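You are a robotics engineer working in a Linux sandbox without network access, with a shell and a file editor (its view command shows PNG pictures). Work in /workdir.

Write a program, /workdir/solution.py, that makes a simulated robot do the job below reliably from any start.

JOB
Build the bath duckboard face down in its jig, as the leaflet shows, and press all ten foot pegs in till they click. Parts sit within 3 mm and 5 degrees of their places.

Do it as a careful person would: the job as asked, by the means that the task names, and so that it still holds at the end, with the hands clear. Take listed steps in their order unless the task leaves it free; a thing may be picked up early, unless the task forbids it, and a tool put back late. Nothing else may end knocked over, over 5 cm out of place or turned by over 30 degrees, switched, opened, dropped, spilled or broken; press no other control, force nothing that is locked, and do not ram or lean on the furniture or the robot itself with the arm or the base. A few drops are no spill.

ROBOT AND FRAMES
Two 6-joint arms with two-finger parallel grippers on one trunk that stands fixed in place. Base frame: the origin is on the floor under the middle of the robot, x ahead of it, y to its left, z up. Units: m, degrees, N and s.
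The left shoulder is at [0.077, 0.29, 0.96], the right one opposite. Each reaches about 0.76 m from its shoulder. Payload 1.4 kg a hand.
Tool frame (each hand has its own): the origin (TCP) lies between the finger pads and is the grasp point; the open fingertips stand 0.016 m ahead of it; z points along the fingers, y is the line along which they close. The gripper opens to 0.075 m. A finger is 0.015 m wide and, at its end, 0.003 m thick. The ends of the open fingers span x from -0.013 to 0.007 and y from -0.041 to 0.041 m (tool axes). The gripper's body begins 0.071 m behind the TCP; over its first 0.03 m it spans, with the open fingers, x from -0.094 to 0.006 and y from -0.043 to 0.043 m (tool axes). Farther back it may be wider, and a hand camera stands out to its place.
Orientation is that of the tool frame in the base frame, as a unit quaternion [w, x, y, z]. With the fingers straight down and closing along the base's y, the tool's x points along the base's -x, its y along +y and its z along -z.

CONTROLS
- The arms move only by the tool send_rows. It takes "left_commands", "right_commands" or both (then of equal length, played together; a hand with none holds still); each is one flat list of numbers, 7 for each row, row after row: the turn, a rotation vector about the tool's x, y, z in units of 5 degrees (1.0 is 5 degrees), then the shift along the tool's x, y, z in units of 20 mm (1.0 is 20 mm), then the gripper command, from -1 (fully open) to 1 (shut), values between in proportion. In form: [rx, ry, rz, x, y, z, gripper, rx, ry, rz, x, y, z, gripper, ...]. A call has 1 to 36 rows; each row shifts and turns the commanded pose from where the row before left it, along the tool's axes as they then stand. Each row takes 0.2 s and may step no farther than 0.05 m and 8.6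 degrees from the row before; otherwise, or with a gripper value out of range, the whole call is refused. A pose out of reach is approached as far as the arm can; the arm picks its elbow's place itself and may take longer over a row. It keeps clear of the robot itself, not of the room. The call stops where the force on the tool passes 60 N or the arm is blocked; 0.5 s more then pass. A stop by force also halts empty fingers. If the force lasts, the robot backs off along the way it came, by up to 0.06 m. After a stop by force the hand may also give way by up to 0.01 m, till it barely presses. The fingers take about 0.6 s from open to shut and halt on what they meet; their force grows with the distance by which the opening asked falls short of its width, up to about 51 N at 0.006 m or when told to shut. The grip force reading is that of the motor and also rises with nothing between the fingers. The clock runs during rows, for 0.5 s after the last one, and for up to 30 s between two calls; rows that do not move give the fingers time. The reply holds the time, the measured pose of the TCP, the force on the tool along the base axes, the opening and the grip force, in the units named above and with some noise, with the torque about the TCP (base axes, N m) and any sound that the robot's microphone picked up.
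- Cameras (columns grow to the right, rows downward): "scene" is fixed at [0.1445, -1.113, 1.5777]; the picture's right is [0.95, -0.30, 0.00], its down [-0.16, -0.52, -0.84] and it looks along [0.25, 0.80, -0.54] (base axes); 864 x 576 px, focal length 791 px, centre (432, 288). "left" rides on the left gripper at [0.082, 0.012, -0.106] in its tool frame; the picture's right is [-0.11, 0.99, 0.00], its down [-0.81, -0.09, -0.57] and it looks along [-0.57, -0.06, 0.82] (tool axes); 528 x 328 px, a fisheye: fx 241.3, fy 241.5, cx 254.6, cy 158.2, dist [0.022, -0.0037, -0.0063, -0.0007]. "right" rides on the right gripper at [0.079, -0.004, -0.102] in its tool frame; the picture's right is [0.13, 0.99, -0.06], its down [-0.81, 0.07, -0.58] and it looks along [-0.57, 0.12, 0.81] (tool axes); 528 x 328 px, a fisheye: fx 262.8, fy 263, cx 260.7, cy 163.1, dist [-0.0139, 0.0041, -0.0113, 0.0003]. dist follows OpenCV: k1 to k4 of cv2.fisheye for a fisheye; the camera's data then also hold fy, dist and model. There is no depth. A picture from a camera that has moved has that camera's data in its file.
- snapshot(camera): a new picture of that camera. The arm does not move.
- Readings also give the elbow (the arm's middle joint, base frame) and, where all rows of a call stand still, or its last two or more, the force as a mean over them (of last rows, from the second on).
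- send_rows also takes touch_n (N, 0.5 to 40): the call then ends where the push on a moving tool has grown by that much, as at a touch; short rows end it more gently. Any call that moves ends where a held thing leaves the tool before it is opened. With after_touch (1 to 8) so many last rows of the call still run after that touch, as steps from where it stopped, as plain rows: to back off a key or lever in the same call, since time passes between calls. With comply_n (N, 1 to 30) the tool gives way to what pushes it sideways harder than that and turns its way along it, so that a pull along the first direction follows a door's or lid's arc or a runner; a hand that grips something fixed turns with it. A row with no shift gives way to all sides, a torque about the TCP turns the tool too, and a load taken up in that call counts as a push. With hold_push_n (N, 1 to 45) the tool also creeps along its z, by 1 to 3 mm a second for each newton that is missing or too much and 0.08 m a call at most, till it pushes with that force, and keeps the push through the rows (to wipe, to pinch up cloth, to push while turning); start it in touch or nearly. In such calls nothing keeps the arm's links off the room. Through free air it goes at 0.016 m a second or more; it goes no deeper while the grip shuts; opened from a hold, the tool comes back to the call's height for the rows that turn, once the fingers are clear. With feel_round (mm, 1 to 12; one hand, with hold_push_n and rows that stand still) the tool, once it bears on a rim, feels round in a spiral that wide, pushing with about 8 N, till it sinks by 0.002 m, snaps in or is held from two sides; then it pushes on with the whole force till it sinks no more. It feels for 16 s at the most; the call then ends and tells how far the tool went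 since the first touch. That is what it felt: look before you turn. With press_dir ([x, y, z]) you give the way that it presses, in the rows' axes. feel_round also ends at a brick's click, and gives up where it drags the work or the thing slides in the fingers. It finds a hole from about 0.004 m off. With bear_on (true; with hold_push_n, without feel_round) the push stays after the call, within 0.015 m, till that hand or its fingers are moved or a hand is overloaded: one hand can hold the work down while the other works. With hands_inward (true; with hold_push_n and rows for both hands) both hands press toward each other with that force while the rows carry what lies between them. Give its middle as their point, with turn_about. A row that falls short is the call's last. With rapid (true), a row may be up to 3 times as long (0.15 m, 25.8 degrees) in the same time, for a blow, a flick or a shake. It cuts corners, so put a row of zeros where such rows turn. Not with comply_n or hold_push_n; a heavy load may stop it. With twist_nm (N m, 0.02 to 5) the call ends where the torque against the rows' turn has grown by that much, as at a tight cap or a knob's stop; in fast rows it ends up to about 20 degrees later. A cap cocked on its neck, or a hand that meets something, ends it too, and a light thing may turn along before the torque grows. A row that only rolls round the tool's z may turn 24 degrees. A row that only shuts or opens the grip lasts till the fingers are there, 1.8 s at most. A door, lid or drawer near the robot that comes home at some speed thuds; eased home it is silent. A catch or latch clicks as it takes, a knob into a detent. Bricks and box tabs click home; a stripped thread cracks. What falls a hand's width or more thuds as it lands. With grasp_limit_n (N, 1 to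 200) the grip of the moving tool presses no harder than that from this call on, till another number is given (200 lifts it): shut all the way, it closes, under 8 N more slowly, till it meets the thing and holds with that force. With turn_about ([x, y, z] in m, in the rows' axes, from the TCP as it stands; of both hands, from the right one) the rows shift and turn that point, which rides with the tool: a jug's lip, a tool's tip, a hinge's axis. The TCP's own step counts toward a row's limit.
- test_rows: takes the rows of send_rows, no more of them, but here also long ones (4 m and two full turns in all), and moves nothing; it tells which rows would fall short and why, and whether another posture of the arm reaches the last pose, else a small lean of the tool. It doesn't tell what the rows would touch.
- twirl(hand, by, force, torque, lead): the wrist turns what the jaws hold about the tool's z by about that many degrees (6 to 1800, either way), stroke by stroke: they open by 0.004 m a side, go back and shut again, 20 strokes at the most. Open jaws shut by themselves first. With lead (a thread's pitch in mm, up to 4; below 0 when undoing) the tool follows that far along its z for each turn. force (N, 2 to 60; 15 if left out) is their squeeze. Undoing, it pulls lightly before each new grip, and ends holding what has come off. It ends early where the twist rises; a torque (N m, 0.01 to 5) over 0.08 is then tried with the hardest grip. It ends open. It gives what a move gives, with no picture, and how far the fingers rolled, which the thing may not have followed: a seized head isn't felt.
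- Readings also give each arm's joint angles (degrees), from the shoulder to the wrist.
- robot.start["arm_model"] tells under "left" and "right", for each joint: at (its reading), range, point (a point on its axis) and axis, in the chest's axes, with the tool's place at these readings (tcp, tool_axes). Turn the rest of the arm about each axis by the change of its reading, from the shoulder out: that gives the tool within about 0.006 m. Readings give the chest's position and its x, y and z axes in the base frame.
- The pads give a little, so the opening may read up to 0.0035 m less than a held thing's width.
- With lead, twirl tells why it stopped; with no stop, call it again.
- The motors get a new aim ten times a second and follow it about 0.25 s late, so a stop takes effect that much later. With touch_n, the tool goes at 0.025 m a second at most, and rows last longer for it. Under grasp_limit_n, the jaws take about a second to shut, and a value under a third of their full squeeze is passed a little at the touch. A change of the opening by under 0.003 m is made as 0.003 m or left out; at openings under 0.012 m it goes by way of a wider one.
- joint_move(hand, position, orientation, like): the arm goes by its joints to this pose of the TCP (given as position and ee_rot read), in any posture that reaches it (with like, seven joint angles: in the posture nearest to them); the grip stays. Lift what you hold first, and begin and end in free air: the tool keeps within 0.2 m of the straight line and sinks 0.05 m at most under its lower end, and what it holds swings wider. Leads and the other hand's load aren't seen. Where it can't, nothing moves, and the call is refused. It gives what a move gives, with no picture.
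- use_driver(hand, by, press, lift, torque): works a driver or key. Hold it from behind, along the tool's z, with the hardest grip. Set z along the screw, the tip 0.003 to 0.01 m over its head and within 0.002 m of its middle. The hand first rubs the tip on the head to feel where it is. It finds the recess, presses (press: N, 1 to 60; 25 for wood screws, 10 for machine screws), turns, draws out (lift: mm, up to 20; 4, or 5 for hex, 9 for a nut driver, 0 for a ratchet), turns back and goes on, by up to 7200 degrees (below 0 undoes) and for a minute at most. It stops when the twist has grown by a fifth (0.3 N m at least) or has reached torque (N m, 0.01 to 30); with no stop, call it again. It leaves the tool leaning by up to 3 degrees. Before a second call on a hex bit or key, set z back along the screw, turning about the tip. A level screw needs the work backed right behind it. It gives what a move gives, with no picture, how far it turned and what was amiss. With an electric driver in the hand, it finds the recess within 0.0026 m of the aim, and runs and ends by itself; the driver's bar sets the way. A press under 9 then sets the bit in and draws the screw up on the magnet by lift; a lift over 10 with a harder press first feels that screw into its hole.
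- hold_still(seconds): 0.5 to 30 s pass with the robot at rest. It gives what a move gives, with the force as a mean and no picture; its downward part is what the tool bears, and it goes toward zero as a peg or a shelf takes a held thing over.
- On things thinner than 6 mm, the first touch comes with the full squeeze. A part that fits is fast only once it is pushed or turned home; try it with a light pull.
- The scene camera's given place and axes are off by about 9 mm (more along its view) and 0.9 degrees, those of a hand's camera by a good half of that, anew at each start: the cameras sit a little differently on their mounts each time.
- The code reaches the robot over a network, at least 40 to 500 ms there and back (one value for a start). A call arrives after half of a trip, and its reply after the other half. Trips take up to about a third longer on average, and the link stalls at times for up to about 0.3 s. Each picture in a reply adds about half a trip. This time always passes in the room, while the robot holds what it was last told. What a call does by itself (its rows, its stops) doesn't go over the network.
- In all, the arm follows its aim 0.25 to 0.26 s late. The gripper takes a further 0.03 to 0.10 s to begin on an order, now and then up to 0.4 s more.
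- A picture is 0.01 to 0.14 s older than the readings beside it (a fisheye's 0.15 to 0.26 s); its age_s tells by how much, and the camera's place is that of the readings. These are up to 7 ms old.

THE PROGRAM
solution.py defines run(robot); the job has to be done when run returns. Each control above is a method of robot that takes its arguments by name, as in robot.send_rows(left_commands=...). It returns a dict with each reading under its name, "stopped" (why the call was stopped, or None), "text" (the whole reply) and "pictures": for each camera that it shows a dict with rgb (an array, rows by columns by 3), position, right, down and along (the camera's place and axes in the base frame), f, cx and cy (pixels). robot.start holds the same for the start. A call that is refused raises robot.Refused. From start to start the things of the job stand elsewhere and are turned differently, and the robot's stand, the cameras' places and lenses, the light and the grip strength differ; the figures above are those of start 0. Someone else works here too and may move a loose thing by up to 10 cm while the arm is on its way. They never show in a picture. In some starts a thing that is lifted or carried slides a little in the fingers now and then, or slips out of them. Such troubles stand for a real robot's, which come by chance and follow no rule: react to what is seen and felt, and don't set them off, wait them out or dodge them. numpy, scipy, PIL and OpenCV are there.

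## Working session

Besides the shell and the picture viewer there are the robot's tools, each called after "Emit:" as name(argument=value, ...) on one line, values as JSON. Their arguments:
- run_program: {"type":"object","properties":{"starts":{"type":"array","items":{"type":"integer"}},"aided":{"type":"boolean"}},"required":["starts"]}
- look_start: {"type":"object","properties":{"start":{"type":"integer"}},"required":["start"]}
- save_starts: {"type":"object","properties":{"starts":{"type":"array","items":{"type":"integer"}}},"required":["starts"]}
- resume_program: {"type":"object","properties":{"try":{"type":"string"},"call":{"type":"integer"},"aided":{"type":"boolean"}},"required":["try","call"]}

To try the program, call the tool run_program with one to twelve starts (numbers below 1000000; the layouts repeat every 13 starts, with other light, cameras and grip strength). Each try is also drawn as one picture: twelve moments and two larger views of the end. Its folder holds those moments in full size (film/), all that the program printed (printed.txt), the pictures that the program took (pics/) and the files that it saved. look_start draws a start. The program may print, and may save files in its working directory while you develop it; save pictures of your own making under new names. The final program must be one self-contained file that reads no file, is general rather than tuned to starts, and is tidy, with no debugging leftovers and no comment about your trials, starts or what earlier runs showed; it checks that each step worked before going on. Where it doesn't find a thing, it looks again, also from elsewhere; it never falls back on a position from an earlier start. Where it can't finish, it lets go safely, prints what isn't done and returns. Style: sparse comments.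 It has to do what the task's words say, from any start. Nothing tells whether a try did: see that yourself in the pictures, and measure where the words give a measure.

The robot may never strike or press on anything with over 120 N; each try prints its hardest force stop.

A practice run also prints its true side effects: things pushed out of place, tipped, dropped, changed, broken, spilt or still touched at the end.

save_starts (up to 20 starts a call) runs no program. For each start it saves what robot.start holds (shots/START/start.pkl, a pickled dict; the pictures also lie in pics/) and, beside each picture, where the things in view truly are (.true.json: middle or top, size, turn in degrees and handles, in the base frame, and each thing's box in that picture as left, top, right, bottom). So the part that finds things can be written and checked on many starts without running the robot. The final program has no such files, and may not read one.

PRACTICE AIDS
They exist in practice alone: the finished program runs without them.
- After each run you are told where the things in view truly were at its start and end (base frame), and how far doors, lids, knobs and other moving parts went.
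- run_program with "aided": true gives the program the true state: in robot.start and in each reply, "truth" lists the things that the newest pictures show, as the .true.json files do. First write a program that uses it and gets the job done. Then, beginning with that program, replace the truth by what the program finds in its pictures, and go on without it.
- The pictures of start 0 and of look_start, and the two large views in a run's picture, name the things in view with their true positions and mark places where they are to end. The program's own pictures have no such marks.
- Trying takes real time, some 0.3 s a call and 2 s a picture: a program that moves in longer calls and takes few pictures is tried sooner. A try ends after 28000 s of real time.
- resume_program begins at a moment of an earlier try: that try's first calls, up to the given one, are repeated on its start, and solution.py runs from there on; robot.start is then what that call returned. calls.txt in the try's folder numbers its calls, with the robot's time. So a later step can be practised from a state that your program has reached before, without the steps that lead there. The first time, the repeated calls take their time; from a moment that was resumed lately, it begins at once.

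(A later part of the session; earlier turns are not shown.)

```bash
cd /workdir && cat src/job.py
```

```text
Carry = collections.namedtuple("Carry", "cost grasp rest arm bar")
GRIPPED, SLIPPED = [1.5, 3, 1.5, 2, 2, 2], [4, 10, 2, 6, 1, 4]
LEAD = np.array([0.03, 0.03, 0.03, 0.005, 0.005, 0.005])


def bar_grasps(flip, tilt, along):
    return tips_at(tool_axes(flip, tilt), np.outer(along, [1, 0, 0]), -0.011, 0)


def on_edge(bar, roll):
    """A bar's poses, in its own frame, when it is rolled up on one long edge."""
    _, half, height = bar.shape.boxes[0, 3:] * [1, 1, 2]
    rise = half * np.abs(np.sin(roll)) + height * (np.cos(roll) - 1)
    return pose(about(0, roll), np.stack([0 * roll, -0.7 * height * np.sin(roll), rise], -1))


def flank(bar):
    """The frame of the face that a quarter turn toward the right way up brings to the top."""
    _, half, depth = bar.shape.boxes[0, 3:]
    return pose(about(0, -np.pi / 2), [0, half, -depth])


class Builder(Bench):
    """Lays the slats and battens."""

    def __init__(self, robot):
        super().__init__(robot)
        self.snags = []

    def seats(self, kind):
        s = self.scale
        if kind == "slat":
            return [self.jig.T @ shift(s * np.array([0, k * PITCH, SLAT[2]])) for k in range(-2, 3)]
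        top = SLAT[2] + BATTEN[2] - NOTCH
        return [self.jig.T @ pose(about(2, np.pi / 2), s * np.array([k * SPAN, 0, top])) for k in (-1, 1)]

    def seated(self, kind):
        """The bar that lies in each seat, or None."""
        def sits(bar, seat):
            T = inv(seat) @ bar.T
            return not bar.face and norm(T[:2, 3]) < 0.003 and T[2, 3] + 0.1 * abs(T[2, 0]) < 0.0026 and abs(T[1, 0]) < 0.03
        return [next((bar for bar in self.all_of(kind) if sits(bar, seat)), None) for seat in self.seats(kind)]

    def loose(self, kind):
        return [bar for bar in self.all_of(kind) if bar not in self.seated(kind)]

    def add_bar(self, bar):
        sunk = self.in_jig(bar) and bar.place[2] < self.seats(bar.kind)[0][2, 3] - 0.012
        known = any(same_bar(bar.T, other.T) for other in self.all_of("slat", "batten"))
        if self.lacking(bar.kind) and bar.place[0] < 0.72 and not sunk and not known:
            note("found", bar.kind, bar.place * 1000, yaw_of(bar.T) / DEG, bar.face, bar.support)
            self.things.append(bar)

    def note_bars(self, view):
        for kind, found in find_bars(view, self.scale, self.level + np.array([0.013] if view.dist is None else [0.013, 0.035])):
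            bar = Thing(kind, bar_shape(self.scale, kind), found.T)
            if view.dist is None and self.in_jig(bar):
                bar.T[:3, 3] = view.on_level(bar.place, self.seats(kind)[0][2, 3] + 0.006)
            self.add_bar(bar)

    def note_block(self, view):
        found = find_block(view.without(self.lumps_of("jig", "slat")), self.level, self.scale)
        note("block", found.support, found.count, found.T[:3, 3] * 1000, yaw_of(found.T) / DEG)
        if found.support > 0.68 and found.count > 32:
            T = pose(about(2, wrap(yaw_of(found.T), np.pi)), view.on_level(found.T[:3, 3], self.level + BLOCK[2] * self.scale))
            self.forget(self.all_of("block"))
            self.things.append(Thing("block", drilled_shape(self.scale, BLOCK, []), T))

    def lacking(self, kind):
        return len(self.all_of(kind)) < len(self.seats(kind))

    def plain_bar(self, view, kind, least, tried=()):
        """A missing bar that shows no holes in this view and lies where none of the tried ones does, or None."""
        if self.lacking(kind):
            known = self.lumps_of(kind, "batten", "block") + [lump for bar in tried for lump in bar.lumps()]
            found, face = find_plain_bar(view, kind, self.scale, self.level + 0.02, known)
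            note("plain", kind, face, found.support, found.T[:3, 3] * 1000, yaw_of(found.T) / DEG)
            if found.support > least and 0.2 < found.T[0, 3] < 0.72:
                return Thing(kind, bar_shape(self.scale, kind, face), found.T, face, found.support)
        return None

    def inspect_bar(self, bar):
        """Looks down on what seems to be a bar; notes those with holes, and returns one without or None."""
        with contextlib.suppress(Failure):
            view = self.look_at(self.nearest(bar.place), bar.place, 0.27, wrap(yaw_of(bar.T) + np.pi / 2, np.pi))
            self.note_bars(view)
            return self.plain_bar(view, bar.kind, 0.72)

    def look_over(self, bars, spread):
        """Makes sure from above how some bars lie, and forgets those that are not there."""
        for _ in range(3):
            if not bars:
                return
            middle = np.mean([bar.place for bar in bars], 0)
            view = self.look_at(min(self.arms, key=lambda arm: norm(arm.T[:3, 3] - middle)), middle, 0.22)
            shown = [bar for bar in bars if len(trace(view, bar.shape, bar.T)[0]) > 35]
            for bar in shown:
                if not self.refit(view, bar, spread, 0.5):
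                    self.forget([bar])
                self.see_face(view, bar)
            bars = [bar for bar in bars if bar not in shown]

    def survey(self, kind):
        """Finds the loose bars anew. A doubtful one without holes counts only if too few others turn up anywhere."""
        self.forget(self.loose("slat") + self.loose("batten"))
        hints, suspects = [], []
        for number, view in enumerate(self.views()):
            self.note_bars(view)
            if not self.all_of("block"):
                self.note_block(view)
            if hint := self.plain_bar(view, kind, 0.55, hints):
                hints.append(hint)
                suspects += filter(None, [self.inspect_bar(hint)])
                if suspects and suspects[-1].support > 0.95 + 0.02 * self.snags_at(suspects[-1].T):
                    self.add_bar(suspects.pop())
            if not self.lacking(kind) and (self.all_of("block") or number > 8):
                break
        for bar in sorted(suspects, key=lambda bar: 0.05 * self.snags_at(bar.T) - bar.support):
            urgent = not self.loose(kind) or norm(bar.place - self.jig.place) < 0.09
            if urgent and np.isfinite(self.best_carry(bar, bar.T, bar.T, [0]).cost):
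                self.add_bar(bar)
        if self.lacking(kind) and not self.loose(kind):
            raise Failure(f"no {kind} was found")
        with contextlib.suppress(Failure):
            self.look_over([bar for bar in self.loose(kind) if self.in_jig(bar)], [3, 1, 1.5, 5, 5, 6])

    def snags_at(self, T):
        return sum(norm(T[:3, 3] - spot) < 0.03 for spot in self.snags)

    def reluctance(self, T, keys):
        """Costs that grow with each failure at a place, and differ by key so that something else is tried."""
        snags = self.snags_at(T)
        return snags * (snags + 0.75 + 0.75 * np.sin(1000 * snags * keys))

    def plan_carry(self, arm, bar, start, seat, rolls, lean):
        """The best way from a pose to a seat, with the tool in the bar's frame and the bar in the seat's."""
        width, floor = 2 * bar.shape.boxes[0, 4], self.level - MAT - 0.002
        flip, tilt, along, end, roll = choices([0, np.pi], np.arange(-25, 46, 5) * DEG, np.arange(-0.08, 0.081, 0.01),
                                               [0, np.pi], np.array(rolls) * DEG)
        holds, rests = bar_grasps(flip, tilt, along), spin(end) @ on_edge(bar, roll)
        grasps = shift(-0.006 * abs(lean) * UP) @ on_edge(bar, lean) @ holds
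        takes, puts = start @ grasps, seat @ rests @ holds
        costs = (strain(arm, takes) + strain(arm, puts) + (np.abs(along) / 0.04 - 1.25 * bool(bar.face)) ** 2
                 + (tilt / (30 * DEG)) ** 2 + (np.maximum(tilt / DEG - 35, 0) / 8) ** 2 + np.abs(roll) / (4 * DEG)
                 + abs(lean) / DEG + self.reluctance(start, flip + 50 * along))
        best, cost = cheapest(costs, lambda some: crowding(self.gap(takes[some], width + 0.006, [bar], floor))
                              + crowding(self.gap(puts[some], width + 0.003, [bar], floor)))
        return Carry(cost, grasps[best or 0], rests[best or 0], arm, bar)

    def best_carry(self, bar, start, seat, rolls=range(-24, 25, 4)):
        """The better arm's carry; the hand leans sideways only to a bar that it cannot reach otherwise."""
        for leans in ([0], [-8, 8], [-16, 16]):
            best = min((self.plan_carry(arm, bar, start, seat, rolls, lean * DEG) for arm in self.arms for lean in leans),
                       key=lambda carry: carry.cost)
            if np.isfinite(best.cost):
                break
        return best

    def lay_bys(self, bar):
        """Poses for a bar on the free table between the arms."""
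        spots = [pose(about(2, yaw * DEG), [x, y, self.level - MAT])
                 for x, y, yaw in itertools.product((0.33, 0.28), (0.0, 0.1, -0.1), (90, 70, 110))]
        balls = np.c_[np.linspace(-0.12, 0.12, 13), np.zeros((13, 2)), np.full(13, 0.035)]
        others = [thing for thing in self.things if thing is not bar]
        return [shift(2 * bar.shape.boxes[0, 5] * UP) @ T for T in spots if clearance(T, balls, others, 0) > 0]

    def approach(self, arm, bar, grasp):
        """Stops above a bar and makes sure of its place, and of which face is up."""
        width = 2 * bar.shape.boxes[0, 4]
        arm.opening = max(np.arange(0.018, 0.005, -0.002) + width,
                          key=lambda opening: min(self.gap(bar.T @ grasp, opening, [bar], 0), (opening - width) / 2))
        self.travel(arm, shift(0.033 * UP) @ bar.T @ grasp)
        least = 0.6 if self.snags_at(bar.T) > 1 else 0.76
        for _ in range(3):
            view = self.look(arm)
            if not (self.refit(view, bar, [3, 1.5, 2, 5, 5, 4], 0.8) or self.refit(view, bar, [8, 3, 3, 8, 8, 6], least, 3000)):
                raise Failure("it is not where it was")
            if norm((bar.T @ grasp - arm.T)[:2, 3]) < 0.004 and norm(six(inv(arm.T) @ bar.T @ grasp)[:3]) < 3 * DEG:
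                break
            arm.settle(shift(0.025 * UP) @ bar.T @ grasp)
        self.see_face(view, bar)

    def see_face(self, view, bar):
        if bar.face != 1:
            bar.face = 2 * int(upside_down(view, bar.kind, bar.T, self.scale))
            bar.shape = bar_shape(self.scale, bar.kind, bar.face)

    def take_bar(self, arm, bar, grasp):
        arm.glide(bar.T @ shift(0.016 * UP) @ grasp, bar.T @ grasp)
        note("at grasp", six(inv(bar.T @ grasp) @ arm.T) * U6, "open", arm.opening * 1000)
        arm.grip(0)
        note("closed", arm.width * 1000, 2000 * bar.shape.boxes[0, 4])
        if not -0.006 < arm.width - 2 * bar.shape.boxes[0, 4] < 0.003:
            raise Failure("the fingers did not close on it")
        arm.held, arm.hold = bar, inv(arm.T) @ bar.T @ on_edge(bar, np.arctan(grasp[2, 1] / grasp[1, 1]))

    def plan_handover(self, giver, taker, gripped):
        """Where one hand is to hold a bar out, and the other's grasp on it."""
        back, balls = shift(-0.06 * UP), hand_balls(0.05)
        along = gripped[0, 3] - np.copysign([0.09, 0.11], gripped[0, 3])
        grasps = bar_grasps(*choices([0, np.pi], np.arange(-15, 31, 15) * DEG, along))
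        apart = np.array([(norm(apply(grasp, balls[:, :3])[:, None] - apply(gripped, balls[:, :3]), axis=2)
                           - balls[:, 3] - balls[:, 3:]).min() for grasp in grasps])
        k, yaw, roll, x, y = choices(np.flatnonzero(apart > 0.02), np.arange(0, 360, 15) * DEG, np.arange(-90, 91, 15) * DEG,
                                     [0.36, 0.42], [-0.08, 0, 0.08])
        shows = pose(about(2, yaw) @ about(0, roll), np.c_[x, y, 0 * x + self.level + 0.15])
        hands = [(arm, shows @ grasp @ step) for arm, grasp in ((giver, gripped), (taker, grasps[k])) for step in (np.eye(4), back)]
        costs = sum(strain(arm, poses, 0) + 0.15 * (arm.motors(poses)[:, 4:] ** 2).sum(1) for arm, poses in hands)
        best, cost = cheapest(costs + (4 * grasps[:, 2, 0] ** 2 + (grasps[:, 0, 3] / 0.07) ** 2 + crowding(apart, 0.07))[k],
                              lambda some: sum(crowding(self.gap(poses[some], OPEN) - 0.02, 0.02) for _, poses in hands))
        if best is None:
            raise Failure("it cannot be passed to the other hand")
        note("handover", cost, k[best], apart * 1000, np.array([yaw[best], roll[best]]) / DEG, x[best], y[best], *[arm.motors(poses[best]) / DEG for arm, poses in hands[::2]])
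        return shows[best] @ gripped, grasps[k[best]]

    def turn_over(self, giver, bar):
        """Gives a bar that lay on a wrong face a quarter turn, by passing it to the other hand."""
        taker = self.other(giver)
        self.see_held(giver, GRIPPED, SLIPPED)
        offer, grasp = self.plan_handover(giver, taker, inv(giver.hold @ flank(bar)))
        self.travel(giver, offer)
        turned = Thing(bar.kind, bar_shape(self.scale, bar.kind, bar.face - 1), giver.T @ giver.hold @ flank(bar), bar.face - 1)
        self.things[self.things.index(bar)], taker.opening = turned, 0.055
        try:
            self.travel(taker, turned.T @ shift(0.05 * UP) @ grasp)
            self.refit(self.look(taker), turned, [3, 3, 3, 4, 4, 4], 0.5)
            self.take_bar(taker, turned, grasp)
        finally:
            spare = giver if taker.held else taker
            spare.held = None
            spare.grip(0.05)
            spare.glide(spare.T @ shift(-0.06 * UP), pace=0.01, fade=False)
        self.lay_aside(taker)

    def lay_aside(self, arm):
        spots = [T @ spin(end) for T in self.lay_bys(arm.held) for end in (0, np.pi)]
        if not spots:
            raise Failure("there is no room to lay it down")
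        self.set_down(arm, min(spots, key=lambda T: strain(arm, T @ inv(arm.hold))))

    def set_down(self, arm, T):
        self.travel(arm, shift(0.035 * UP) @ T @ inv(arm.hold))
        arm.glide(shift(-0.002 * UP) @ T @ inv(arm.hold))
        arm.held.T, arm.held = T, None
        arm.grip(arm.width + 0.008)
        arm.glide(arm.T @ shift(-0.025 * UP), fade=False)
        self.let_go(arm, 0)

    def seat_bar(self, arm, bar, index, rest):
        def goal(height):
            return shift(height * UP) @ self.seats(bar.kind)[index] @ rest

        def miss():
            self.belief.loosen_jig(0.0003)
            self.see_held(arm, [0.3, 1, 0.3, 1, 0.5, 1], SLIPPED)
            note("miss", six(inv(goal(0)) @ bar.T) * U6)
            return six(inv(goal(0)) @ bar.T)

        def line_up():
            for _ in range(3):
                arm.settle(goal(0.011) @ inv(arm.hold))
                if 0.1 * abs(miss()[2]) + norm((bar.T - goal(0))[:2, 3]) < 0.002:
                    return

        def sinks_in():
            # A command far below a bar that is held up would shove it outward, so the command keeps near it.
            lead, height = np.zeros(6), -0.002
            for push in (0, 1.5, 1.5, 1.5, 2.5):
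                arm.glide(goal(height - 0.003) @ nudge(lead) @ inv(arm.hold), pace=0.002, push=push)
                error, height = miss(), (bar.T - goal(0))[2, 3]
                if height + max(0.1 * abs(error[1]), 0.0012) < 0.0035:
                    return True
                lead = np.clip(0.6 * lead - error * [0, 0.7, 1.3, 1.3, 1.3, 0], -LEAD, LEAD)
            return False

        for _ in self.till_jig_shows():
            self.travel(arm, goal(0.03) @ inv(arm.hold))
            self.see_held(arm, GRIPPED, SLIPPED)
        for _ in range(3):
            line_up()
            if sinks_in():
                break
        if bar.kind == "slat" and abs(rest[2, 1]) > 0.1:
            # Drawn against the stop at its lower edge, a slat that stands aslant drops in whole.
            arm.glide(goal(0) @ shift([0, -0.018 * rest[2, 1], 0]) @ inv(arm.hold), pace=0.002, push=1.5)
        self.let_go(arm)
        view, left = self.look(arm), bar.T
        bar.T = self.seats(bar.kind)[index] @ spin(yaw_of(rest))
        if not self.refit(view, bar, [1.5, 1, 1, 2, 2, 2], 0.68):
            bar.T = left
            raise Failure("it does not lie in its seat")
        note("LEFT", six(inv(self.seats(bar.kind)[index]) @ bar.T @ pose(about(2, yaw_of(rest)), np.zeros(3))) * U6)

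    def recover(self, arm):
        """Puts down what the hand still holds, if need be right where it is, and draws the hand back."""
        if arm.held and arm.width > 0.003:
            with contextlib.suppress(Failure):
                arm.rise(0.03)
                return self.lay_aside(arm)
        with contextlib.suppress(Failure):
            if arm.held and arm.width > 0.003:
                arm.rise(min(self.level - np.concatenate(Thing("load", arm.held.shape, arm.T @ arm.hold).lumps())[:, 2].min(), 0))
        with contextlib.suppress(Failure):
            self.let_go(arm, 0.012)

    def next_carry(self, kind):
        """The carry to do next, and its seat's number or else the pose of a lay-by."""
        seats, bars = self.seats(kind), self.loose(kind)
        empty = [k for k, bar in enumerate(self.seated(kind)) if not bar]
        index = max(empty, key=lambda k: seats[k][0, 3])
        astray = [bar for bar in bars if self.in_jig(bar)]
        if astray:
            bars = [max(astray, key=lambda bar: bar.place[2])]
            index = min(empty, key=lambda k: norm(seats[k][:3, 3] - bars[0].place))
        options = [(self.best_carry(bar, bar.T, bar.T, [0]) if bar.face else self.best_carry(bar, bar.T, seats[index]), 0, index)
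                   for bar in bars]
        if min(carry.cost for carry, _, _ in options) > 4:
            options += [(self.best_carry(bar, bar.T, T, [0]), 3 + self.best_carry(bar, T, seats[index]).cost, T)
                        for bar in bars for T in self.lay_bys(bar)[:3]]
        carry, onward, goal = min(options, key=lambda option: option[0].cost + option[1])
        note("plan", kind, index, carry.arm.side, carry.cost, onward, "tilt", -np.arcsin(carry.grasp[2, 0]) / DEG, "along", carry.grasp[0, 3], "roll", np.arccos(carry.rest[2, 2]) / DEG, "face", carry.bar.face)
        if not np.isfinite(carry.cost + onward):
            raise Failure(f"no {kind} is within reach")
        return carry, goal

    def move_bar(self, carry, goal):
        _, grasp, rest, arm, bar = carry
        source, face = bar.place, bar.face
        try:
            self.approach(arm, bar, grasp)
            if bar.face != face or bar in self.seated(bar.kind):
                return
            self.take_bar(arm, bar, grasp)
            arm.rise(0.035)
            if bar.face:
                self.turn_over(arm, bar)
            elif isinstance(goal, int):
                self.seat_bar(arm, bar, goal, rest)
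            else:
                self.set_down(arm, goal @ rest)
        except Failure as trouble:
            note("FAILED", trouble, arm.width * 1000)
            self.snags.append(source)
            self.recover(self.other(arm) if self.other(arm).held else arm)
            raise

    def all_seated(self, kind):
        self.look_over(self.seated(kind), [0.3, 0.2, 0.5, 1.5, 1.5, 0.3])
        return all(self.seated(kind))

    def lay_all(self, kind):
        for _ in range(20 + 4 * len(self.seats(kind))):
            self.seek_jig()
            if not all(self.seated(kind)) and not self.loose(kind):
                self.survey(kind)
                continue
            try:
                if not all(self.seated(kind)):
                    self.move_bar(*self.next_carry(kind))
                elif self.all_seated(kind):
                    checkpoint(self, kind)
                    return
            except Failure:
                self.forget(self.loose(kind))
        raise Failure(f"not every {kind} is seated")
```

```bash
cd /workdir && cat src/world.py src/main.py src/debug.py
```

```text
class Bench:
    """The two arms, what they know of the things on the table, and how they get about and look."""

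    def __init__(self, robot):
        self.robot = robot
        self.belief = Belief(View(robot.start["pictures"]["scene"]).T)
        self.arms = [Arm(robot, side, self.belief) for side in BASES]
        for arm in self.arms:
            self.belief.mounts[arm.side] = inv(arm.aim) @ View(robot.start["pictures"][arm.side]).T
        self.things = [solid([0.34, 0.86, 0.12], shift([0, 0, 0.81]))]
        self.jig, self.jig_lost = None, True

    @property
    def scale(self):
        return self.belief.scale

    @property
    def level(self):
        return self.belief.level

    def all_of(self, *kinds):
        return [thing for thing in self.things if thing.kind in kinds]

    def lumps_of(self, *kinds):
        return [lump for thing in self.all_of(*kinds) for lump in thing.lumps()]

    def forget(self, stale):
        self.things = [thing for thing in self.things if thing not in stale]

    def other(self, arm):
        return self.arms[arm is self.arms[0]]

    def nearest(self, point):
        return min(self.arms, key=lambda arm: norm(point - BASES[arm.side]))

    def gap(self, poses, width, skip=(), floor=None):
        things = [thing for thing in self.things if thing not in skip]
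        return clearance(poses, hand_balls(width), things, self.level if floor is None else floor)

    def arch(self, arm, q):
        """A path to motor angles that clears the things."""
        balls = hand_balls(arm.width)
        if arm.held:
            load = np.concatenate(Thing("load", arm.held.shape, arm.hold).lumps())
            balls = np.r_[balls, np.c_[load, np.zeros(len(load))]]
        things = [thing for thing in self.things if thing is not arm.held]
        things.append(solid([0.2, 0.11, 0.2], self.other(arm).T @ shift(-0.13 * UP)))
        best = None
        for rise, fold in ((0, 0), (4, 0), (8, 0), (14, 0), (14, 12), (22, 22), (35, 35), (25, 0)):
            detour = np.array([0, -rise, fold, 0, 0, 0]) * DEG
            count = int(norm((np.abs(q - arm.goal) + 2 * np.abs(detour)) * [2, 2, 1.5, 1, 1, 1]) / (7 * DEG)) + 3
            t = (1 - np.cos(np.linspace(0, np.pi, min(count, 33))))[:, None] / 2
            path = arm.goal + t * (q - arm.goal) + detour * np.abs(np.sin(np.pi * t)) ** 0.7
            gaps = clearance(np.array([self.belief.hand(arm.side, step) for step in path]), balls, things, self.level)
            short = (np.minimum(0.035, np.minimum(gaps[0] + 0.04 * t, gaps[-1] + 0.04 * (1 - t)))[:, 0] - gaps).max()
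            if best is None or short < best[0]:
                best = short, path
            if short < 0.004:
                break
        return best[1][1:]

    def swing(self, arm, q, fade=False):
        for _ in range(2):
            if arm.adrift:
                arm.resync()
            arm.follow(self.arch(arm, q), fade=fade)
            if np.abs(arm.q - q).max() < 4 * DEG:
                return
            note("ASTRAY", arm.side, q / DEG, (arm.q - q) / DEG, arm.bias / DEG)
            arm.adrift = True
        raise Failure("the arm does not get where it is sent")

    def rest(self, arm, turn=60):
        return np.array([turn if arm.side == "left" else -turn, 0, 95, 80, 0, 0]) * DEG

    def park(self, arm, turn=60):
        if np.abs(arm.q - self.rest(arm, turn)).max() > 5 * DEG:
            self.swing(arm, self.rest(arm, turn))

    def travel(self, arm, T):
        if not self.other(arm).held:
            self.park(self.other(arm))
        self.swing(arm, arm.motors(T), fade=True)
        arm.learn(0.55)

    def arm_lumps(self, side, q):
        T, ball = self.belief.hand(side, q), unit(np.r_[CORNERS, np.eye(3), -np.eye(3)])
        chain = [BASES[side] - 0.08 * UP, *joints_at(side, q), apply(T, [-0.04, 0, -0.07])]
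        lumps = [np.r_[a + 0.055 * ball, b + 0.055 * ball] for a, b in zip(chain, chain[1:])]
        return lumps + [np.r_[chain[-1] + 0.07 * ball, apply(T, hand_balls(OPEN)[:, :3]), apply(T, [0.08, 0, -0.12] + 0.03 * ball)]]

    def picture(self, name):
        return View(self.robot.snapshot(camera=name)["pictures"][name])

    def locate(self, view, arm=None, state=None, width=None, count=600):
        """Masks the robot in a view, and corrects the camera's pose by the jig where that shows."""
        name = arm.side if arm else "scene"
        state = state or (arm and (arm.q, arm.way))
        view.T = self.belief.camera(name, state)
        lumps = [lump for other in self.arms if other is not arm for lump in self.arm_lumps(other.side, other.q)]
        if arm:
            lumps += [apply(self.belief.hand(name, *state), lump) for lump in hand_lumps(width or arm.width)]
            if arm.held:
                arm.held.T = arm.T @ arm.hold
        view = view.without(lumps)
        view.on_jig = bool(self.jig) and self.sight_jig(view, name, state, count)
        view.T = self.belief.camera(name, state)
        keep(self, view)
        return view

    def sight_jig(self, view, name, state, count):
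        """Learns from the jig's edges in a view; at a second try, allows for its having been pushed."""
        least = 0.6
        for slack in (0, 0.006):
            belief = copy.deepcopy(self.belief)
            belief.loosen_jig(slack)
            H, doubt = belief.expect(name, state)
            found = search(view, self.jig.shape, self.jig.T, doubt, self.all_of("slat", "batten", "peg"), 3000 if slack else count)
            note("  jig" if not slack else "  slack", name, found.support, found.count, found.step * U6, (found.step @ inv(doubt) @ found.step))
            if found.support < least or found.count < (36 if slack or found.support < 0.7 else 25):
                least = max(0.68, found.support + 0.15)
                self.jig_lost |= 0 < found.support < min(0.43, found.count / 55)
            elif slack or found.step @ inv(doubt) @ found.step < 16:
                self.belief.loosen_jig(slack)
                self.belief.update(H, doubt, found)
                self.follow_jig()
                self.jig_lost = False
                return True
        return False

    def follow_jig(self):
        before = self.jig.T
        riders = [thing for thing in self.all_of("slat", "batten", "peg") if self.in_jig(thing)]
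        self.jig.T, self.jig.shape = self.belief.jig(), jig_shape(self.scale)
        for thing in riders:
            thing.T = self.jig.T @ inv(before) @ thing.T

    def in_jig(self, thing):
        return (np.abs(apply(inv(self.jig.T), thing.place)) < [0.12, 0.11, 0.07]).all()

    def look(self, arm):
        return self.locate(self.picture(arm.side), arm)

    def viewpoint(self, arm, point, distance, yaw=None):
        """A tool pose from which the hand's camera looks down on a point, clear of the fingers."""
        turn, tilt, lean, squint = choices(np.arange(-180, 180, 10) * DEG, np.arange(-30, 41, 5) * DEG,
                                           np.arange(-40, 41, 10) * DEG, np.array([0, -25, 25] if distance < 0.2 else [0]) * DEG)
        R, ray = tool_axes(turn, tilt, lean), about(0, squint) @ about(1, -20 * DEG) @ UP
        ray = (R @ ray[..., None])[..., 0]
        for reach in distance + np.arange(0, 0.25, 0.03):
            poses = pose(R, point - R @ self.belief.mounts[arm.side][:3, 3] - reach * ray)
            costs = 3 * np.arccos(np.clip(-ray[:, 2], -1, 1)) ** 2 + 0.3 * (np.abs(lean) + np.abs(squint) + strain(arm, poses, 0))
            costs += 0.1 * np.abs(arm.motors(poses) - arm.q).max(1) if yaw is None else 0.6 * np.abs(wrap(turn - yaw))
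            best, _ = cheapest(costs, lambda some: np.where(self.gap(poses[some], OPEN, floor=self.level + 0.04) > 0.02, 0, np.inf))
            if best is not None:
                return poses[best]
        raise Failure("no place to look from")

    def look_at(self, arm, point, distance=0.24, yaw=None):
        self.travel(arm, self.viewpoint(arm, point, distance, yaw))
        return self.look(arm)

    def refit(self, view, thing, spread, least=0.6, count=300):
        """Corrects a thing's pose if it shows well enough; returns the fit's support, or else 0."""
        others = [other for other in self.all_of("jig", "block", "slat", "batten", "peg") if other is not thing]
        found = search(view, thing.shape, thing.T, spread, others, count)
        if thing.kind == "batten" and not self.all_of("peg"):
            # A row of holes also fits, though less well, a hole or two along.
            for T in found.T @ shift(np.outer([-2, -1, 1, 2], [PITCH * self.scale, 0, 0])):
                rival = fit(view, thing.shape, T, [1, 1, 1, 2, 2, 2], others)
                if rival.support > 0.85 and merit(rival) > max(1.15 * merit(found), 36):
                    note("RIVAL", found.support, found.count, rival.support, rival.count)
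                    found = rival
        note("  refit", thing.kind, found.support, found.count, found.step * U6)
        if found.support <= least or found.count <= 15:
            return 0
        thing.T = found.T
        return found.support

    def see_held(self, arm, *spreads):
        """Corrects the held thing's place in the fingers; a wider spread counts only if it fits much better."""
        view, least = self.look(arm), 0.65
        if arm.width < 0.002:
            raise Failure("it is no longer in the hand")
        arm.held.T = arm.T @ arm.hold
        for spread in spreads:
            if least < 1:
                least = max(least, self.refit(view, arm.held, spread, least) + 0.15)
        arm.hold = inv(arm.T) @ arm.held.T
        return view

    def let_go(self, arm, room=0.007):
        arm.held = None
        arm.grip(min(arm.width + room, OPEN))
        arm.rise(max(0.01, self.level + 0.08 - arm.T[2, 3]))

    def overviews(self):
        """Scene pictures, with the arms turned out of the way first one way and then others."""
        probe = View(self.robot.start["pictures"]["scene"])
        area = probe.project(np.mgrid[0.28:0.7:0.03, -0.5:0.65:0.03, self.level:self.level + 0.01].reshape(3, -1).T)
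        turns, weight = (60, 40, 80, 100, 20, 0), np.ones(len(area))
        hidden = [np.array([sample(probe.without(self.arm_lumps(arm.side, self.rest(arm, turn))).usable, area) < 0.5
                            for turn in turns]) for arm in self.arms]
        for _ in range(2):
            picks = [(masks @ weight + 2 * np.arange(len(turns))).argmin() for masks in hidden]
            for arm, pick in zip(self.arms, picks):
                self.park(arm, turns[pick])
            weight += 20 * (hidden[0][picks[0]] | hidden[1][picks[1]])
            yield self.locate(self.picture("scene"))

    def views(self):
        """Ever more pictures of the whole table: the scene camera's, then the hands'."""
        yield from self.overviews()
        for x, y in itertools.product((0.52, 0.36), (0.1, 0.3, 0.5, 0.65, -0.1, -0.3, -0.45)):
            with contextlib.suppress(Failure):
                yield self.look_at(self.arms[y < 0], np.array([x, y, self.level]), 0.33)

    def seek_jig(self):
        """Finds the jig, at the start and whenever it has not been where it was expected."""
        views = self.views()
        while self.jig_lost:
            note("MOVED")
            view = next(views, None)
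            if view is None:
                raise Failure("the jig was not found")
            if self.jig_lost and (found := find_jig(view, self.level, self.scale)).support > 0.38 and found.count > 100:
                if not self.jig:
                    self.jig = Thing("jig", None, found.T)
                    self.things.append(self.jig)
                self.belief.put_jig(pose(found.T[:3, :3], view.on_level(found.T[:3, 3], self.level + PLATE)))
                self.follow_jig()
                self.locate(self.picture("scene"))

    def till_jig_shows(self):
        """Has a move to the jig and a look at it repeated if the jig was no longer there."""
        self.belief.loosen_jig(0.0003)
        yield
        if self.jig_lost:
            self.seek_jig()
            yield

    def find_mount(self, arm, shots):
        """Corrects the place of the hand's camera by the outline of the fingers."""
        for view, _, _ in shots:
            view.T = self.belief.mounts[arm.side]
        doubt = covariance([0.4, 0.4, 0.4, 5, 4, 5])
        guesses = [search(view, finger_shape(width), np.eye(4), doubt, count=3000).T for view, _, width in shots]
        T = max(guesses, key=lambda guess: sum(fit(view, finger_shape(width), guess, doubt / 100, reaches=(2,)).count
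                                               for view, _, width in shots))
        fits = [fit(view, finger_shape(width), np.eye(4), doubt, reaches=(3, 2, 2), step=six(T)) for view, _, width in shots]
        step = np.linalg.solve(inv(doubt) + sum(found.information for found in fits),
                               sum((found.information + inv(doubt)) @ found.step for found in fits))
        note("mount", arm.side, step * U6, [found.support for found in fits])
        self.belief.mounts[arm.side] = inv(nudge(step)) @ self.belief.mounts[arm.side]

    def first_looks(self, arm):
        """Looks at the jig from high up, with several openings of the fingers; returns how often it showed."""
        outward = np.arctan2(*(self.jig.place - BASES[arm.side])[1::-1])
        shots, seen = [], 0
        for opening, distance, turn in ((0.075, 0.30, 0), (0.048, 0.25, -70), (0.021, 0.22, 0), (0.036, 0.25, 70)):
            arm.opening = opening
            self.travel(arm, self.viewpoint(arm, self.jig.place, distance, outward + turn * DEG))
            shots.append((self.picture(arm.side), (arm.q, arm.way), arm.width))
        self.find_mount(arm, shots)
        for view, state, width in shots:
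            self.belief.moved(arm.side, 30 * DEG)
            seen += self.locate(view, arm, state, width, 6000).on_jig
        return seen

    def calibrate(self, arm):
        """Learns the arm's errors from views of the jig, at last from those that tell most."""
        for _ in range(4):
            self.seek_jig()
            with contextlib.suppress(Failure):
                if self.first_looks(arm) > 2 and not self.jig_lost:
                    poses = self.far_poses(arm)
                    for _ in range(min(4, len(poses))):
                        gains = [np.linalg.det(self.belief.expect(arm.side, (arm.motors(T), 0))[1]) for T in poses]
                        self.travel(arm, poses.pop(np.argmax(gains)))
                        self.look(arm)
                    if not self.jig_lost:
                        return
        raise Failure("the jig was not seen from the hand")

    def far_poses(self, arm):
        """Tool poses from all over the arm's range in which its camera has the jig in view."""
        view = View(self.robot.start["pictures"][arm.side])

        def shown(T):
            view.T = T @ self.belief.mounts[arm.side]
            return len(trace(view, self.jig.shape, self.jig.T)[0])

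        x, y, yaw, tilt = choices(np.arange(-0.27, 0.01, 0.09), np.arange(-0.36, 0.25, 0.12), np.arange(0, 360, 30) * DEG,
                                  np.array([-35, 15, 55]) * DEG)
        poses = pose(tool_axes(yaw, tilt), self.jig.place + np.c_[x, y, 0 * x + 0.11])
        poses = poses[(strain(arm, poses) < 1) & (np.abs(arm.motors(poses)[:, 0]) < 55 * DEG)]
        return [T for T in poses[self.gap(poses, OPEN, floor=self.level + 0.04) > 0.02] if shown(T) > 150]


def run(robot):
    job = Pegger(robot)
    try:
        job.seek_jig()
        for arm in job.arms:
            job.calibrate(arm)
        job.lay_all("slat")
        job.lay_all("batten")
        job.press_all()
    except (Failure, robot.Refused) as trouble:
        print("Stopped:", trouble)
    for arm in job.arms:
        with contextlib.suppress(Failure, robot.Refused):
            if arm.held:
                job.recover(arm)
            job.park(arm)
    missing = {kind: job.seated(kind).count(None) if job.jig else "all" for kind in ("slat", "batten")}
    missing["peg"] = 2 * len(BATTEN_HOLES) - job.clicked
    undone = [f"{count} {kind}(s)" for kind, count in missing.items() if count]
    print("Not in place: " + ", ".join(undone) if undone else "The duckboard is built, and all ten pegs have clicked.")


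import json, pickle, time, traceback, os
U6 = np.array([1 / DEG] * 3 + [1e3] * 3)
KEPT, CALLS, PENDING = [], [0, 0], []
def fmt(x):
    if isinstance(x, (float, np.floating)): return f'{x:.2f}'
    if isinstance(x, (np.ndarray, list, tuple)) and np.asarray(x).dtype.kind in 'fib': return '[' + ' '.join(f'{v:.1f}' if abs(v) >= 1 else f'{v:.2f}' for v in np.ravel(x)) + ']'
    return str(x)
NOTES = open('notes.txt', 'w') if 'runs' in os.getcwd() or not os.path.exists('dev.py') else None
def note(*a):
    print(f'c{CALLS[0]} t{CALLS[1]:.0f} p{len(KEPT) + len(PENDING) - 1}', *map(fmt, a), file=NOTES, flush=True)
TRUTH = []
def true(name, point):
    near = [np.array(t['centre']) for t in TRUTH if name in t['name']]
    return min(near, key=lambda c: norm(c - point)) * 1000 if near else ''
def flush():
    for bench, view in PENDING:
        v = copy.copy(view); v.rgb = np.uint8(v.rgb + .5); v.usable = np.packbits(v.usable > .5)
        KEPT.append((v, [(t.kind, t.T.copy()) for t in bench.things if t.kind != 'furniture'], bench.scale, bench.level, {a.side: (a.T, a.width) for a in bench.arms}))
    PENDING.clear()
def keep(bench, view):
    flush(); PENDING.append((bench, view))
class Spy:
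    def __init__(s, robot): s.r = robot; s.start = robot.start; s.Refused = robot.Refused
    def __getattr__(s, name):
        def call(**kw):
            flush(); CALLS[0] += 1
            reply = getattr(s.r, name)(**kw)
            CALLS[1] = reply.get('clock', CALLS[1]); TRUTH[:] = reply.get('truth') or []
            for line in reply.get('text', '').split('\n'):
                if name != 'snapshot' and not line.startswith(('clock', 'left_', 'right_', 'chest', 'left joints', 'right joints', 'stops so')): note('SAID', line)
            return reply
        return call
def checkpoint(bench, name):
    robot = bench.robot; bench.robot = None; sweep = bench.sweep; bench.sweep = None
    for a in bench.arms: a.robot = None
    pickle.dump(flat(bench), open(f'{name}.pkl', 'wb')); note('CHECKPOINT', name)
    bench.robot = robot; bench.sweep = sweep
    for a in bench.arms: a.robot = robot
def flat(x, seen=None):
    seen = {} if seen is None else seen
    if id(x) in seen: return seen[id(x)]
    if type(x).__name__ in globals() and hasattr(x, '__dict__'):
        d = seen[id(x)] = {'__class__': type(x).__name__}; d.update({k: flat(v, seen) for k, v in vars(x).items()}); return d
    if type(x) is dict: return {k: flat(v, seen) for k, v in x.items()}
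    if isinstance(x, (list, tuple)): return [flat(v, seen) for v in x]
    return x
def unflat(x, seen=None):
    seen = {} if seen is None else seen
    if id(x) in seen: return seen[id(x)]
    if isinstance(x, dict) and '__class__' in x:
        o = seen[id(x)] = object.__new__(globals()[x['__class__']]); vars(o).update({k: unflat(v, seen) for k, v in x.items() if k != '__class__'}); return o
    if type(x) is dict: return {k: unflat(v, seen) for k, v in x.items()}
    if isinstance(x, list): return [unflat(v, seen) for v in x]
    return x
def restore(robot, path):
    bench = unflat(pickle.load(open(path, 'rb'))); bench.robot = robot
    for a in bench.arms: a.robot = robot
    if robot: robot.start = {'pictures': {c: dict(json.load(open(os.path.dirname(path) + f'/pics/000_{c}.json')), rgb=cv2.imread(os.path.dirname(path) + f'/pics/000_{c}.png')[..., ::-1]) for c in ('scene', 'left', 'right')}}
    for k, v in dict(jig_lost=False, berths=[]).items(): vars(bench).setdefault(k, v)
    for a in bench.arms: vars(a).setdefault('clicks', 0)
    for t in bench.things: vars(t).setdefault('face', 0)
    return bench
def run(robot, inner=globals().get('run')):
    t0 = time.time(); c0 = time.process_time()
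    try: inner(Spy(robot))
    except Exception: note(traceback.format_exc()); print(traceback.format_exc()[-500:])
    finally:
        flush(); pickle.dump(flat(KEPT), open('kept.pkl', 'wb')); note('real', time.time() - t0, 'cpu', time.process_time() - c0)
```

```bash
cd /workdir; python sm.py 049 163
```

```text
== 163 MOVED  | c52 s0l 4 m4 z-0.6 | c71 s1l 2 m2 z-0.4 | c87 s2l 0 m3 z-0.4 | c105 s3l 0 m2 z-0.3 | c119 s4l 0 m2 z-0.6 | c137 b1l 0 m3 z0.1 | c154 b0r 1 m2 z0.3 | c186 p69 Ul t40 l0 o32>4 w15 x1 snapNone z16.6 | c212 p73 Ul t35 l0 o32>4 FAILED the peg is not in its hole 32.60 
 c218 p75 Ul t40 l0 o32>5 w15 x2 snap15 z-1.3 | c238 p78 Ur t35 l0 o32>3 w15 x1 snap15 z2.0 | c257 p81 Ur t20 l0 o32>0 w15 x2 snap27 z-1.6 | c283 p84 Ur t25 l0 o32>1 w15 x1 snap15 z0.4 | c299 p87 Ur t30 l0 o32>2 w15 x1 snap15 z-0.5 | c315 p90 Lr t25 l0 o32>lay-by w15 | c330 p92 Ll t-25 l0 o32>6 w15 x2 snap15 z-0.4 | c349 p95 Lr t30 l0 o32>lay-by w15 | c365 p97 Lr t25 l-8 o32>lay-by w15 | c385 p100 Ll t-35 l0 o32>9 w15 x2 snap15 z1.0 | c405 p103 Ll t-25 l-8 o32>8 w15 x1 snap19 z0.1 | c424 p106 Lr t40 l8 o32>lay-by w16 | c442 p108 Ll t-25 l0 o32>7 w15 x1 snap15 z-0.4
```

```bash
cd /workdir && grep -n -E '^c(18[0-9]|19[0-9]|20[0-9]|21[0-9]|22[0-9]) ' runs/049_start163/notes.txt | cut -c1-220; echo; tail -60 runs/049_start163/notes.txt | cut -c1-160
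```

```text
206:c180 t533 p65   jig right 0.00 0 [0.00 0.00 0.00 0.00 0.00 0.00] 0.00
207:c180 t533 p65   slack right 0.00 0 [0.00 0.00 0.00 0.00 0.00 0.00] 0.00
208:c180 t533 p66   refit block 0.78 28 [-0.01 0.08 0.14 -0.41 -0.05 0.41]
209:c180 t533 p66 found peg L [612.3 -171.9 755.9] [-1.00 0.06 -0.03] 0.96 54
210:c182 t538 p66   jig right 0.00 0 [0.00 0.00 0.00 0.00 0.00 0.00] 0.00
211:c182 t538 p66   slack right 0.00 0 [0.00 0.00 0.00 0.00 0.00 0.00] 0.00
212:c182 t538 p67   refit block 1.00 26 [-0.01 0.03 -0.17 -0.17 -1.5 0.12]
213:c182 t538 p67 found peg L [638.8 -145.7 757.1] [-0.52 0.86 -0.00] 0.77 43
214:c184 t544 p67   jig right 0.00 0 [0.00 0.00 0.00 0.00 0.00 0.00] 0.00
215:c184 t544 p67   slack right 0.00 0 [0.00 0.00 0.00 0.00 0.00 0.00] 0.00
216:c184 t544 p68   refit block 0.93 26 [-0.03 0.06 -0.01 1.0 -1.1 0.33]
217:c184 t544 p68 found peg L [564.6 -300.4 758.5] [0.98 0.20 0.05] 0.91 50
218:c186 t550 p68   jig right 0.00 0 [0.00 0.00 0.00 0.00 0.00 0.00] 0.00
219:c186 t550 p68   slack right 0.00 0 [0.00 0.00 0.00 0.00 0.00 0.00] 0.00
220:c186 t550 p69   refit block 1.00 34 [-0.01 0.04 0.08 -0.38 2.1 0.15]
221:c186 t550 p69 found peg L [593.5 -122.6 757.7] [-0.12 -0.99 0.04] 0.96 53
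222:c186 t550 p69 routes [4.5 4.6 4.8 5.1 4.0 4.9 10.3 11.8 10.3 10.9]
223:c186 t550 p69 HOP U [430.8 -217.5 785.0] left tilt 40.00 lean 0.00 open 32.00 4
224:c190 t579 p69   jig left 0.00 0 [0.00 0.00 0.00 0.00 0.00 0.00] 0.00
225:c190 t579 p69   slack left 0.00 0 [0.00 0.00 0.00 0.00 0.00 0.00] 0.00
226:c190 t579 p70   refit peg 0.90 19 [-0.24 -0.03 -0.00 -3.2 -0.76 -3.1]
227:c192 t585 p70 at grasp [0.06 -0.44 -0.09 -3.7 -1.3 -2.2] dz 4.02
228:c193 t587 p70 closed 15.00
229:c193 t587 p70 hold [6.6 0.00 15.1] 40.52
230:c194 t589 p70 drawn [0.40 0.45 35.2]
231:c194 t589 p70 put 0.00 tilt 40.52 lean 0.00 q [-27.1 55.7 67.4 11.9 -0.78 0.90]
232:c196 t594 p70   jig left 0.41 12 [0.28 -0.14 -0.10 0.32 1.5 -1.5] 2.25
233:c196 t594 p70   slack left 0.60 12 [0.18 -0.05 0.58 -1.6 2.4 -3.1] 2.54
234:c196 t594 p71   refit peg 0.84 37 [0.03 2.5 -0.00 0.59 -0.11 -0.65]
235:c196 t594 p71   refit batten 0.27 13 [-0.00 0.02 0.13 -0.00 0.89 -0.20]
236:c196 t594 p71 hold [6.7 -0.11 15.9] 42.98
237:c196 t594 p71 put 0.00 tilt 42.98 lean 0.00 q [-27.0 53.7 72.4 6.4 -0.96 0.80]
238:c198 t599 p71   jig left 0.77 10 [0.52 -0.02 -0.18 -0.93 3.0 -2.2] 6.22
239:c198 t599 p71   slack left 0.56 9 [0.19 -0.04 0.64 -2.2 1.1 -3.4] 2.92
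240:c198 t599 p72   refit peg 0.87 40 [0.01 0.15 0.00 0.11 0.05 -0.03]
241:c198 t599 p72   refit batten 0.27 15 [-0.00 0.02 0.03 0.00 0.75 -0.22]
242:c198 t599 p72 hold [6.7 -0.06 16.0] 43.13
243:c199 t601 p72 try [0.00 0.00] [1.0 0.00] above [-2.4 -0.63 5.6] landed [1.5 0.07 -4.5]
244:c200 t603 p72 deeper [-0.25 -0.72 -7.2]
245:c201 t607 p72 push 15 [-2.5 -3.1 8.4] [-2.8 0.26 16.3]  0
246:c202 t610 p72 push 19 [-4.0 -2.1 4.7] [3.6 0.00 19.8]  0
247:c203 t614 p72 push 22 [-4.6 -3.9 3.5] [-4.2 0.44 21.9]  0
248:c204 t617 p72 push 24 [-4.5 -4.4 3.4] [0.63 -0.13 22.0]  0
249:c205 t620 p72 push 24 [-4.5 -3.4 3.1] [-5.2 0.08 21.2]  0
250:c206 t624 p72 push 27 [-5.0 -3.5 3.4] [-5.0 0.08 22.5]  0
251:c207 t628 p72 push 27 [-4.9 -4.0 3.1] [-5.6 1.4 22.4]  0
252:c208 t632 p72 push 31 [-5.5 -4.1 2.9] [-6.8 0.81 23.3]  0
253:c209 t635 p72 eased [1.7 -0.41 16.6]
254:c210 t635 p72   jig left 0.37 7 [-0.03 0.10 -0.06 -0.88 -0.03 0.55] 0.51
255:c210 t635 p72   slack left 0.67 8 [0.27 -0.07 0.34 -2.7 4.1 -3.7] 3.45
256:c210 t635 p73   refit peg 0.89 34 [0.35 0.95 -0.00 0.88 0.09 -0.12]
257:c212 t638 p73 HOP U [604.0 31.7 802.5] left tilt 35.00 lean 0.00 open 32.00 4
258:c214 t652 p73   jig left 0.71 25 [0.36 -0.12 0.06 1.0 1.8 -1.4] 2.69
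259:c214 t652 p74   refit batten 0.91 39 [0.01 -0.02 -0.04 1.0 0.41 0.09]
260:c214 t652 p74   refit peg 0.48 27 [3.5 -1.9 0.00 1.1 1.4 18.4]
261:c214 t652 p74 FAILED the peg is not in its hole 32.60
262:c218 t662 p74   jig left 0.75 47 [0.03 -0.05 0.00 -0.08 -0.18 -0.66] 0.61
263:c218 t662 p75   refit block 0.00 0 [0.00 0.00 0.00 0.00 0.00 0.00]
264:c218 t662 p75 routes [4.5 4.6 4.8 4.0 4.9 10.3 11.8 10.3 10.9]
265:c218 t662 p75 HOP U [474.5 -168.6 785.0] left tilt 40.00 lean 0.00 open 32.00 5
266:c220 t680 p75   jig left 0.65 17 [0.44 -0.19 0.09 1.4 2.3 -1.9] 4.62
267:c220 t680 p75   slack left 0.68 17 [0.13 -0.03 -0.22 1.1 4.9 -1.7] 1.27
268:c220 t680 p76   refit peg 1.00 20 [-0.39 -0.11 -0.00 -2.2 -0.25 -4.2]
269:c222 t686 p76 at grasp [-0.00 0.55 0.03 1.8 -0.60 -0.62] dz -0.71
270:c223 t688 p76 closed 15.00
271:c223 t688 p76 hold [4.3 0.00 14.8] 40.81
272:c224 t690 p76 drawn [0.68 -0.07 33.7]
273:c224 t690 p76 put 0.00 tilt 40.81 lean 0.00 q [-15.3 47.7 83.7 3.5 1.5 -1.4]
274:c226 t696 p76   jig left 1.00 23 [0.39 0.02 -0.19 -0.90 2.7 -1.2] 3.44
275:c226 t696 p76   slack left 1.00 23 [0.12 0.00 -0.20 -0.89 2.8 -1.5] 0.79
276:c226 t696 p77   refit peg 0.76 29 [-0.14 0.65 0.00 0.51 0.12 0.75]
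277:c226 t696 p77   refit batten 0.51 22 [-0.02 0.01 -0.10 -0.01 0.29 -0.02]
278:c226 t696 p77 hold [3.5 0.10 14.5] 41.46
279:c226 t696 p77 put 0.05 tilt 41.46 lean 0.00 q [-15.3 47.4 84.9 1.9 1.6 -1.4]
280:c228 t700 p77   jig left 0.96 23 [0.39 0.03 -0.24 -1.4 2.6 -1.4] 4.28
281:c228 t700 p77   slack left 0.96 23 [0.15 -0.03 -0.30 -1.2 2.7 -2.0] 1.16
282:c228 t700 p78   refit peg 0.92 36 [0.03 0.74 -0.00 -0.02 0.01 0.03]
283:c228 t700 p78   refit batten 0.38 21 [-0.01 -0.04 -0.01 0.22 0.49 -0.21]
284:c228 t700 p78 hold [3.5 0.12 14.5] 42.20
285:c229 t703 p78 try [0.00 0.00] [1.0 0.00] above [-0.92 0.61 7.1] landed [1.3 0.82 -3.7]

c552 t1769 p151   jig right 0.73 27 [-0.01 -0.01 0.00 0.09 -0.04 0.10] 0.01
c552 t1769 p152   refit block 0.85 35 [-0.01 0.00 -0.28 -0.59 -0.92 -0.09]
c554 t1775 p152   jig right 0.76 19 [0.02 -0.09 0.09 0.90 0.87 0.77] 0.55
c554 t1775 p152   slack right 0.68 17 [0.01 -0.01 0.08 1.5 0.50 0.01] 0.07
c554 t1775 p153   refit block 0.78 39 [0.01 -0.04 0.09 0.24 1.6 0.17]
c556 t1781 p153   jig scene 0.72 188 [-0.03 0.05 -0.02 -0.05 0.05 -0.06] 0.26
c556 t1781 p154   refit block 0.71 41 [0.02 0.04 0.09 0.34 -4.6 -0.08]
c556 t1781 p154 found peg U [613.6 41.9 795.7] [-0.40 0.13 -0.91] 1.00 38
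c559 t1794 p154   jig left 0.60 44 [-0.31 -0.12 0.27 1.6 -2.3 -0.03] 4.46
c559 t1794 p155   refit block 0.00 0 [0.00 0.00 0.00 0.00 0.00 0.00]
c561 t1803 p155   jig scene 0.72 188 [-0.02 0.05 -0.01 -0.03 0.04 -0.07] 0.21
c561 t1803 p156   refit block 0.71 41 [0.01 0.04 0.01 0.04 -0.17 -0.05]
c561 t1803 p156 found peg U [613.7 41.9 795.6] [-0.40 0.12 -0.91] 1.00 38
c564 t1817 p156   jig left 0.57 38 [-0.28 -0.02 0.18 0.66 -1.8 0.10] 2.21
c564 t1817 p156   slack left 0.62 40 [0.00 -0.03 0.21 0.62 -2.1 -0.73] 0.28
c564 t1817 p157   refit block 0.00 0 [0.00 0.00 0.00 0.00 0.00 0.00]
c564 t1817 p157 found peg L [586.3 93.7 765.8] [0.04 0.99 0.10] 0.68 19
c566 t1824 p157   jig left 0.68 13 [0.52 -0.07 -0.20 -0.24 2.7 -2.0] 5.42
c566 t1824 p157   slack left 0.78 14 [0.07 -0.01 -0.14 -3.2 4.2 -0.94] 0.92
c566 t1824 p158   refit block 0.00 0 [0.00 0.00 0.00 0.00 0.00 0.00]
c568 t1832 p158   jig left 0.87 187 [-0.05 -0.02 -0.06 -0.38 -0.26 0.16] 0.23
c568 t1832 p159   refit block 0.00 0 [0.00 0.00 0.00 0.00 0.00 0.00]
c570 t1838 p159   jig left 0.83 83 [0.21 0.12 -0.04 -1.3 1.5 -0.03] 1.35
c570 t1838 p160   refit block 0.00 0 [0.00 0.00 0.00 0.00 0.00 0.00]
c572 t1844 p160   jig left 0.89 50 [-0.01 0.07 -0.02 -0.58 -0.01 0.66] 0.15
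c572 t1844 p161   refit block 0.00 0 [0.00 0.00 0.00 0.00 0.00 0.00]
c574 t1849 p161   jig left 0.00 0 [0.00 0.00 0.00 0.00 0.00 0.00] 0.00
c574 t1849 p161   slack left 0.00 0 [0.00 0.00 0.00 0.00 0.00 0.00] 0.00
c574 t1849 p162   refit block 0.00 0 [0.00 0.00 0.00 0.00 0.00 0.00]
c578 t1866 p162   jig right 0.74 60 [-0.10 -0.01 0.12 0.22 0.29 0.13] 0.33
c578 t1866 p163   refit block 0.85 28 [-0.02 0.00 -0.27 -0.82 3.4 -0.04]
c580 t1872 p163   jig right 0.00 0 [0.00 0.00 0.00 0.00 0.00 0.00] 0.00
c580 t1872 p163   slack right 0.00 0 [0.00 0.00 0.00 0.00 0.00 0.00] 0.00
c580 t1872 p164   refit block 1.00 32 [0.00 -0.00 -0.01 1.5 -2.2 -0.05]
c582 t1877 p164   jig right 0.00 0 [0.00 0.00 0.00 0.00 0.00 0.00] 0.00
c582 t1877 p164   slack right 0.00 0 [0.00 0.00 0.00 0.00 0.00 0.00] 0.00
c582 t1877 p165   refit block 0.00 0 [0.00 0.00 0.00 0.00 0.00 0.00]
c586 t1893 p165   jig left 0.79 141 [0.25 0.08 -0.14 -1.4 2.6 -0.55] 3.01
c586 t1893 p166   refit block 1.00 22 [-0.01 0.01 0.05 -0.91 2.1 -0.07]
c588 t1900 p166   jig left 0.72 99 [0.11 -0.00 0.01 0.05 0.99 -0.14] 0.58
c588 t1900 p167   refit block 0.00 0 [0.00 0.00 0.00 0.00 0.00 0.00]
c590 t1906 p167   jig left 0.00 0 [0.00 0.00 0.00 0.00 0.00 0.00] 0.00
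c590 t1906 p167   slack left 0.00 0 [0.00 0.00 0.00 0.00 0.00 0.00] 0.00
c590 t1906 p168   refit block 0.00 0 [0.00 0.00 0.00 0.00 0.00 0.00]
c592 t1912 p168   jig left 0.00 0 [0.00 0.00 0.00 0.00 0.00 0.00] 0.00
c592 t1912 p168   slack left 0.00 0 [0.00 0.00 0.00 0.00 0.00 0.00] 0.00
c592 t1912 p169   refit block 0.00 0 [0.00 0.00 0.00 0.00 0.00 0.00]
c596 t1926 p169   jig right 0.69 99 [0.11 0.05 -0.04 -0.43 0.61 -0.46] 0.26
c596 t1926 p170   refit block 0.80 20 [0.01 -0.02 -0.02 -0.30 -0.26 0.06]
c596 t1926 p170 found peg U [620.6 37.9 798.5] [0.46 0.22 -0.86] 0.94 34
c600 t1944 p170   jig left 0.59 36 [0.41 0.01 -0.02 -0.58 2.2 -0.78] 3.10
c600 t1944 p170   slack left 0.64 37 [0.05 -0.06 0.10 -0.81 2.4 -1.2] 0.55
c600 t1944 p171   refit block 0.00 0 [0.00 0.00 0.00 0.00 0.00 0.00]
c603 t1959 p171   jig right 0.00 0 [0.00 0.00 0.00 0.00 0.00 0.00] 0.00
c603 t1959 p171   slack right 0.00 0 [0.00 0.00 0.00 0.00 0.00 0.00] 0.00
c603 t1959 p172   refit block 0.90 37 [0.01 -0.03 0.05 0.80 -1.6 0.09]
c605 t1965 p172   jig right 0.00 0 [0.00 0.00 0.00 0.00 0.00 0.00] 0.00
c605 t1965 p172   slack right 0.00 0 [0.00 0.00 0.00 0.00 0.00 0.00] 0.00
c605 t1965 p173   refit block 0.00 0 [0.00 0.00 0.00 0.00 0.00 0.00]
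c606 t1969 p173 real 2646.59 cpu 239.21
```

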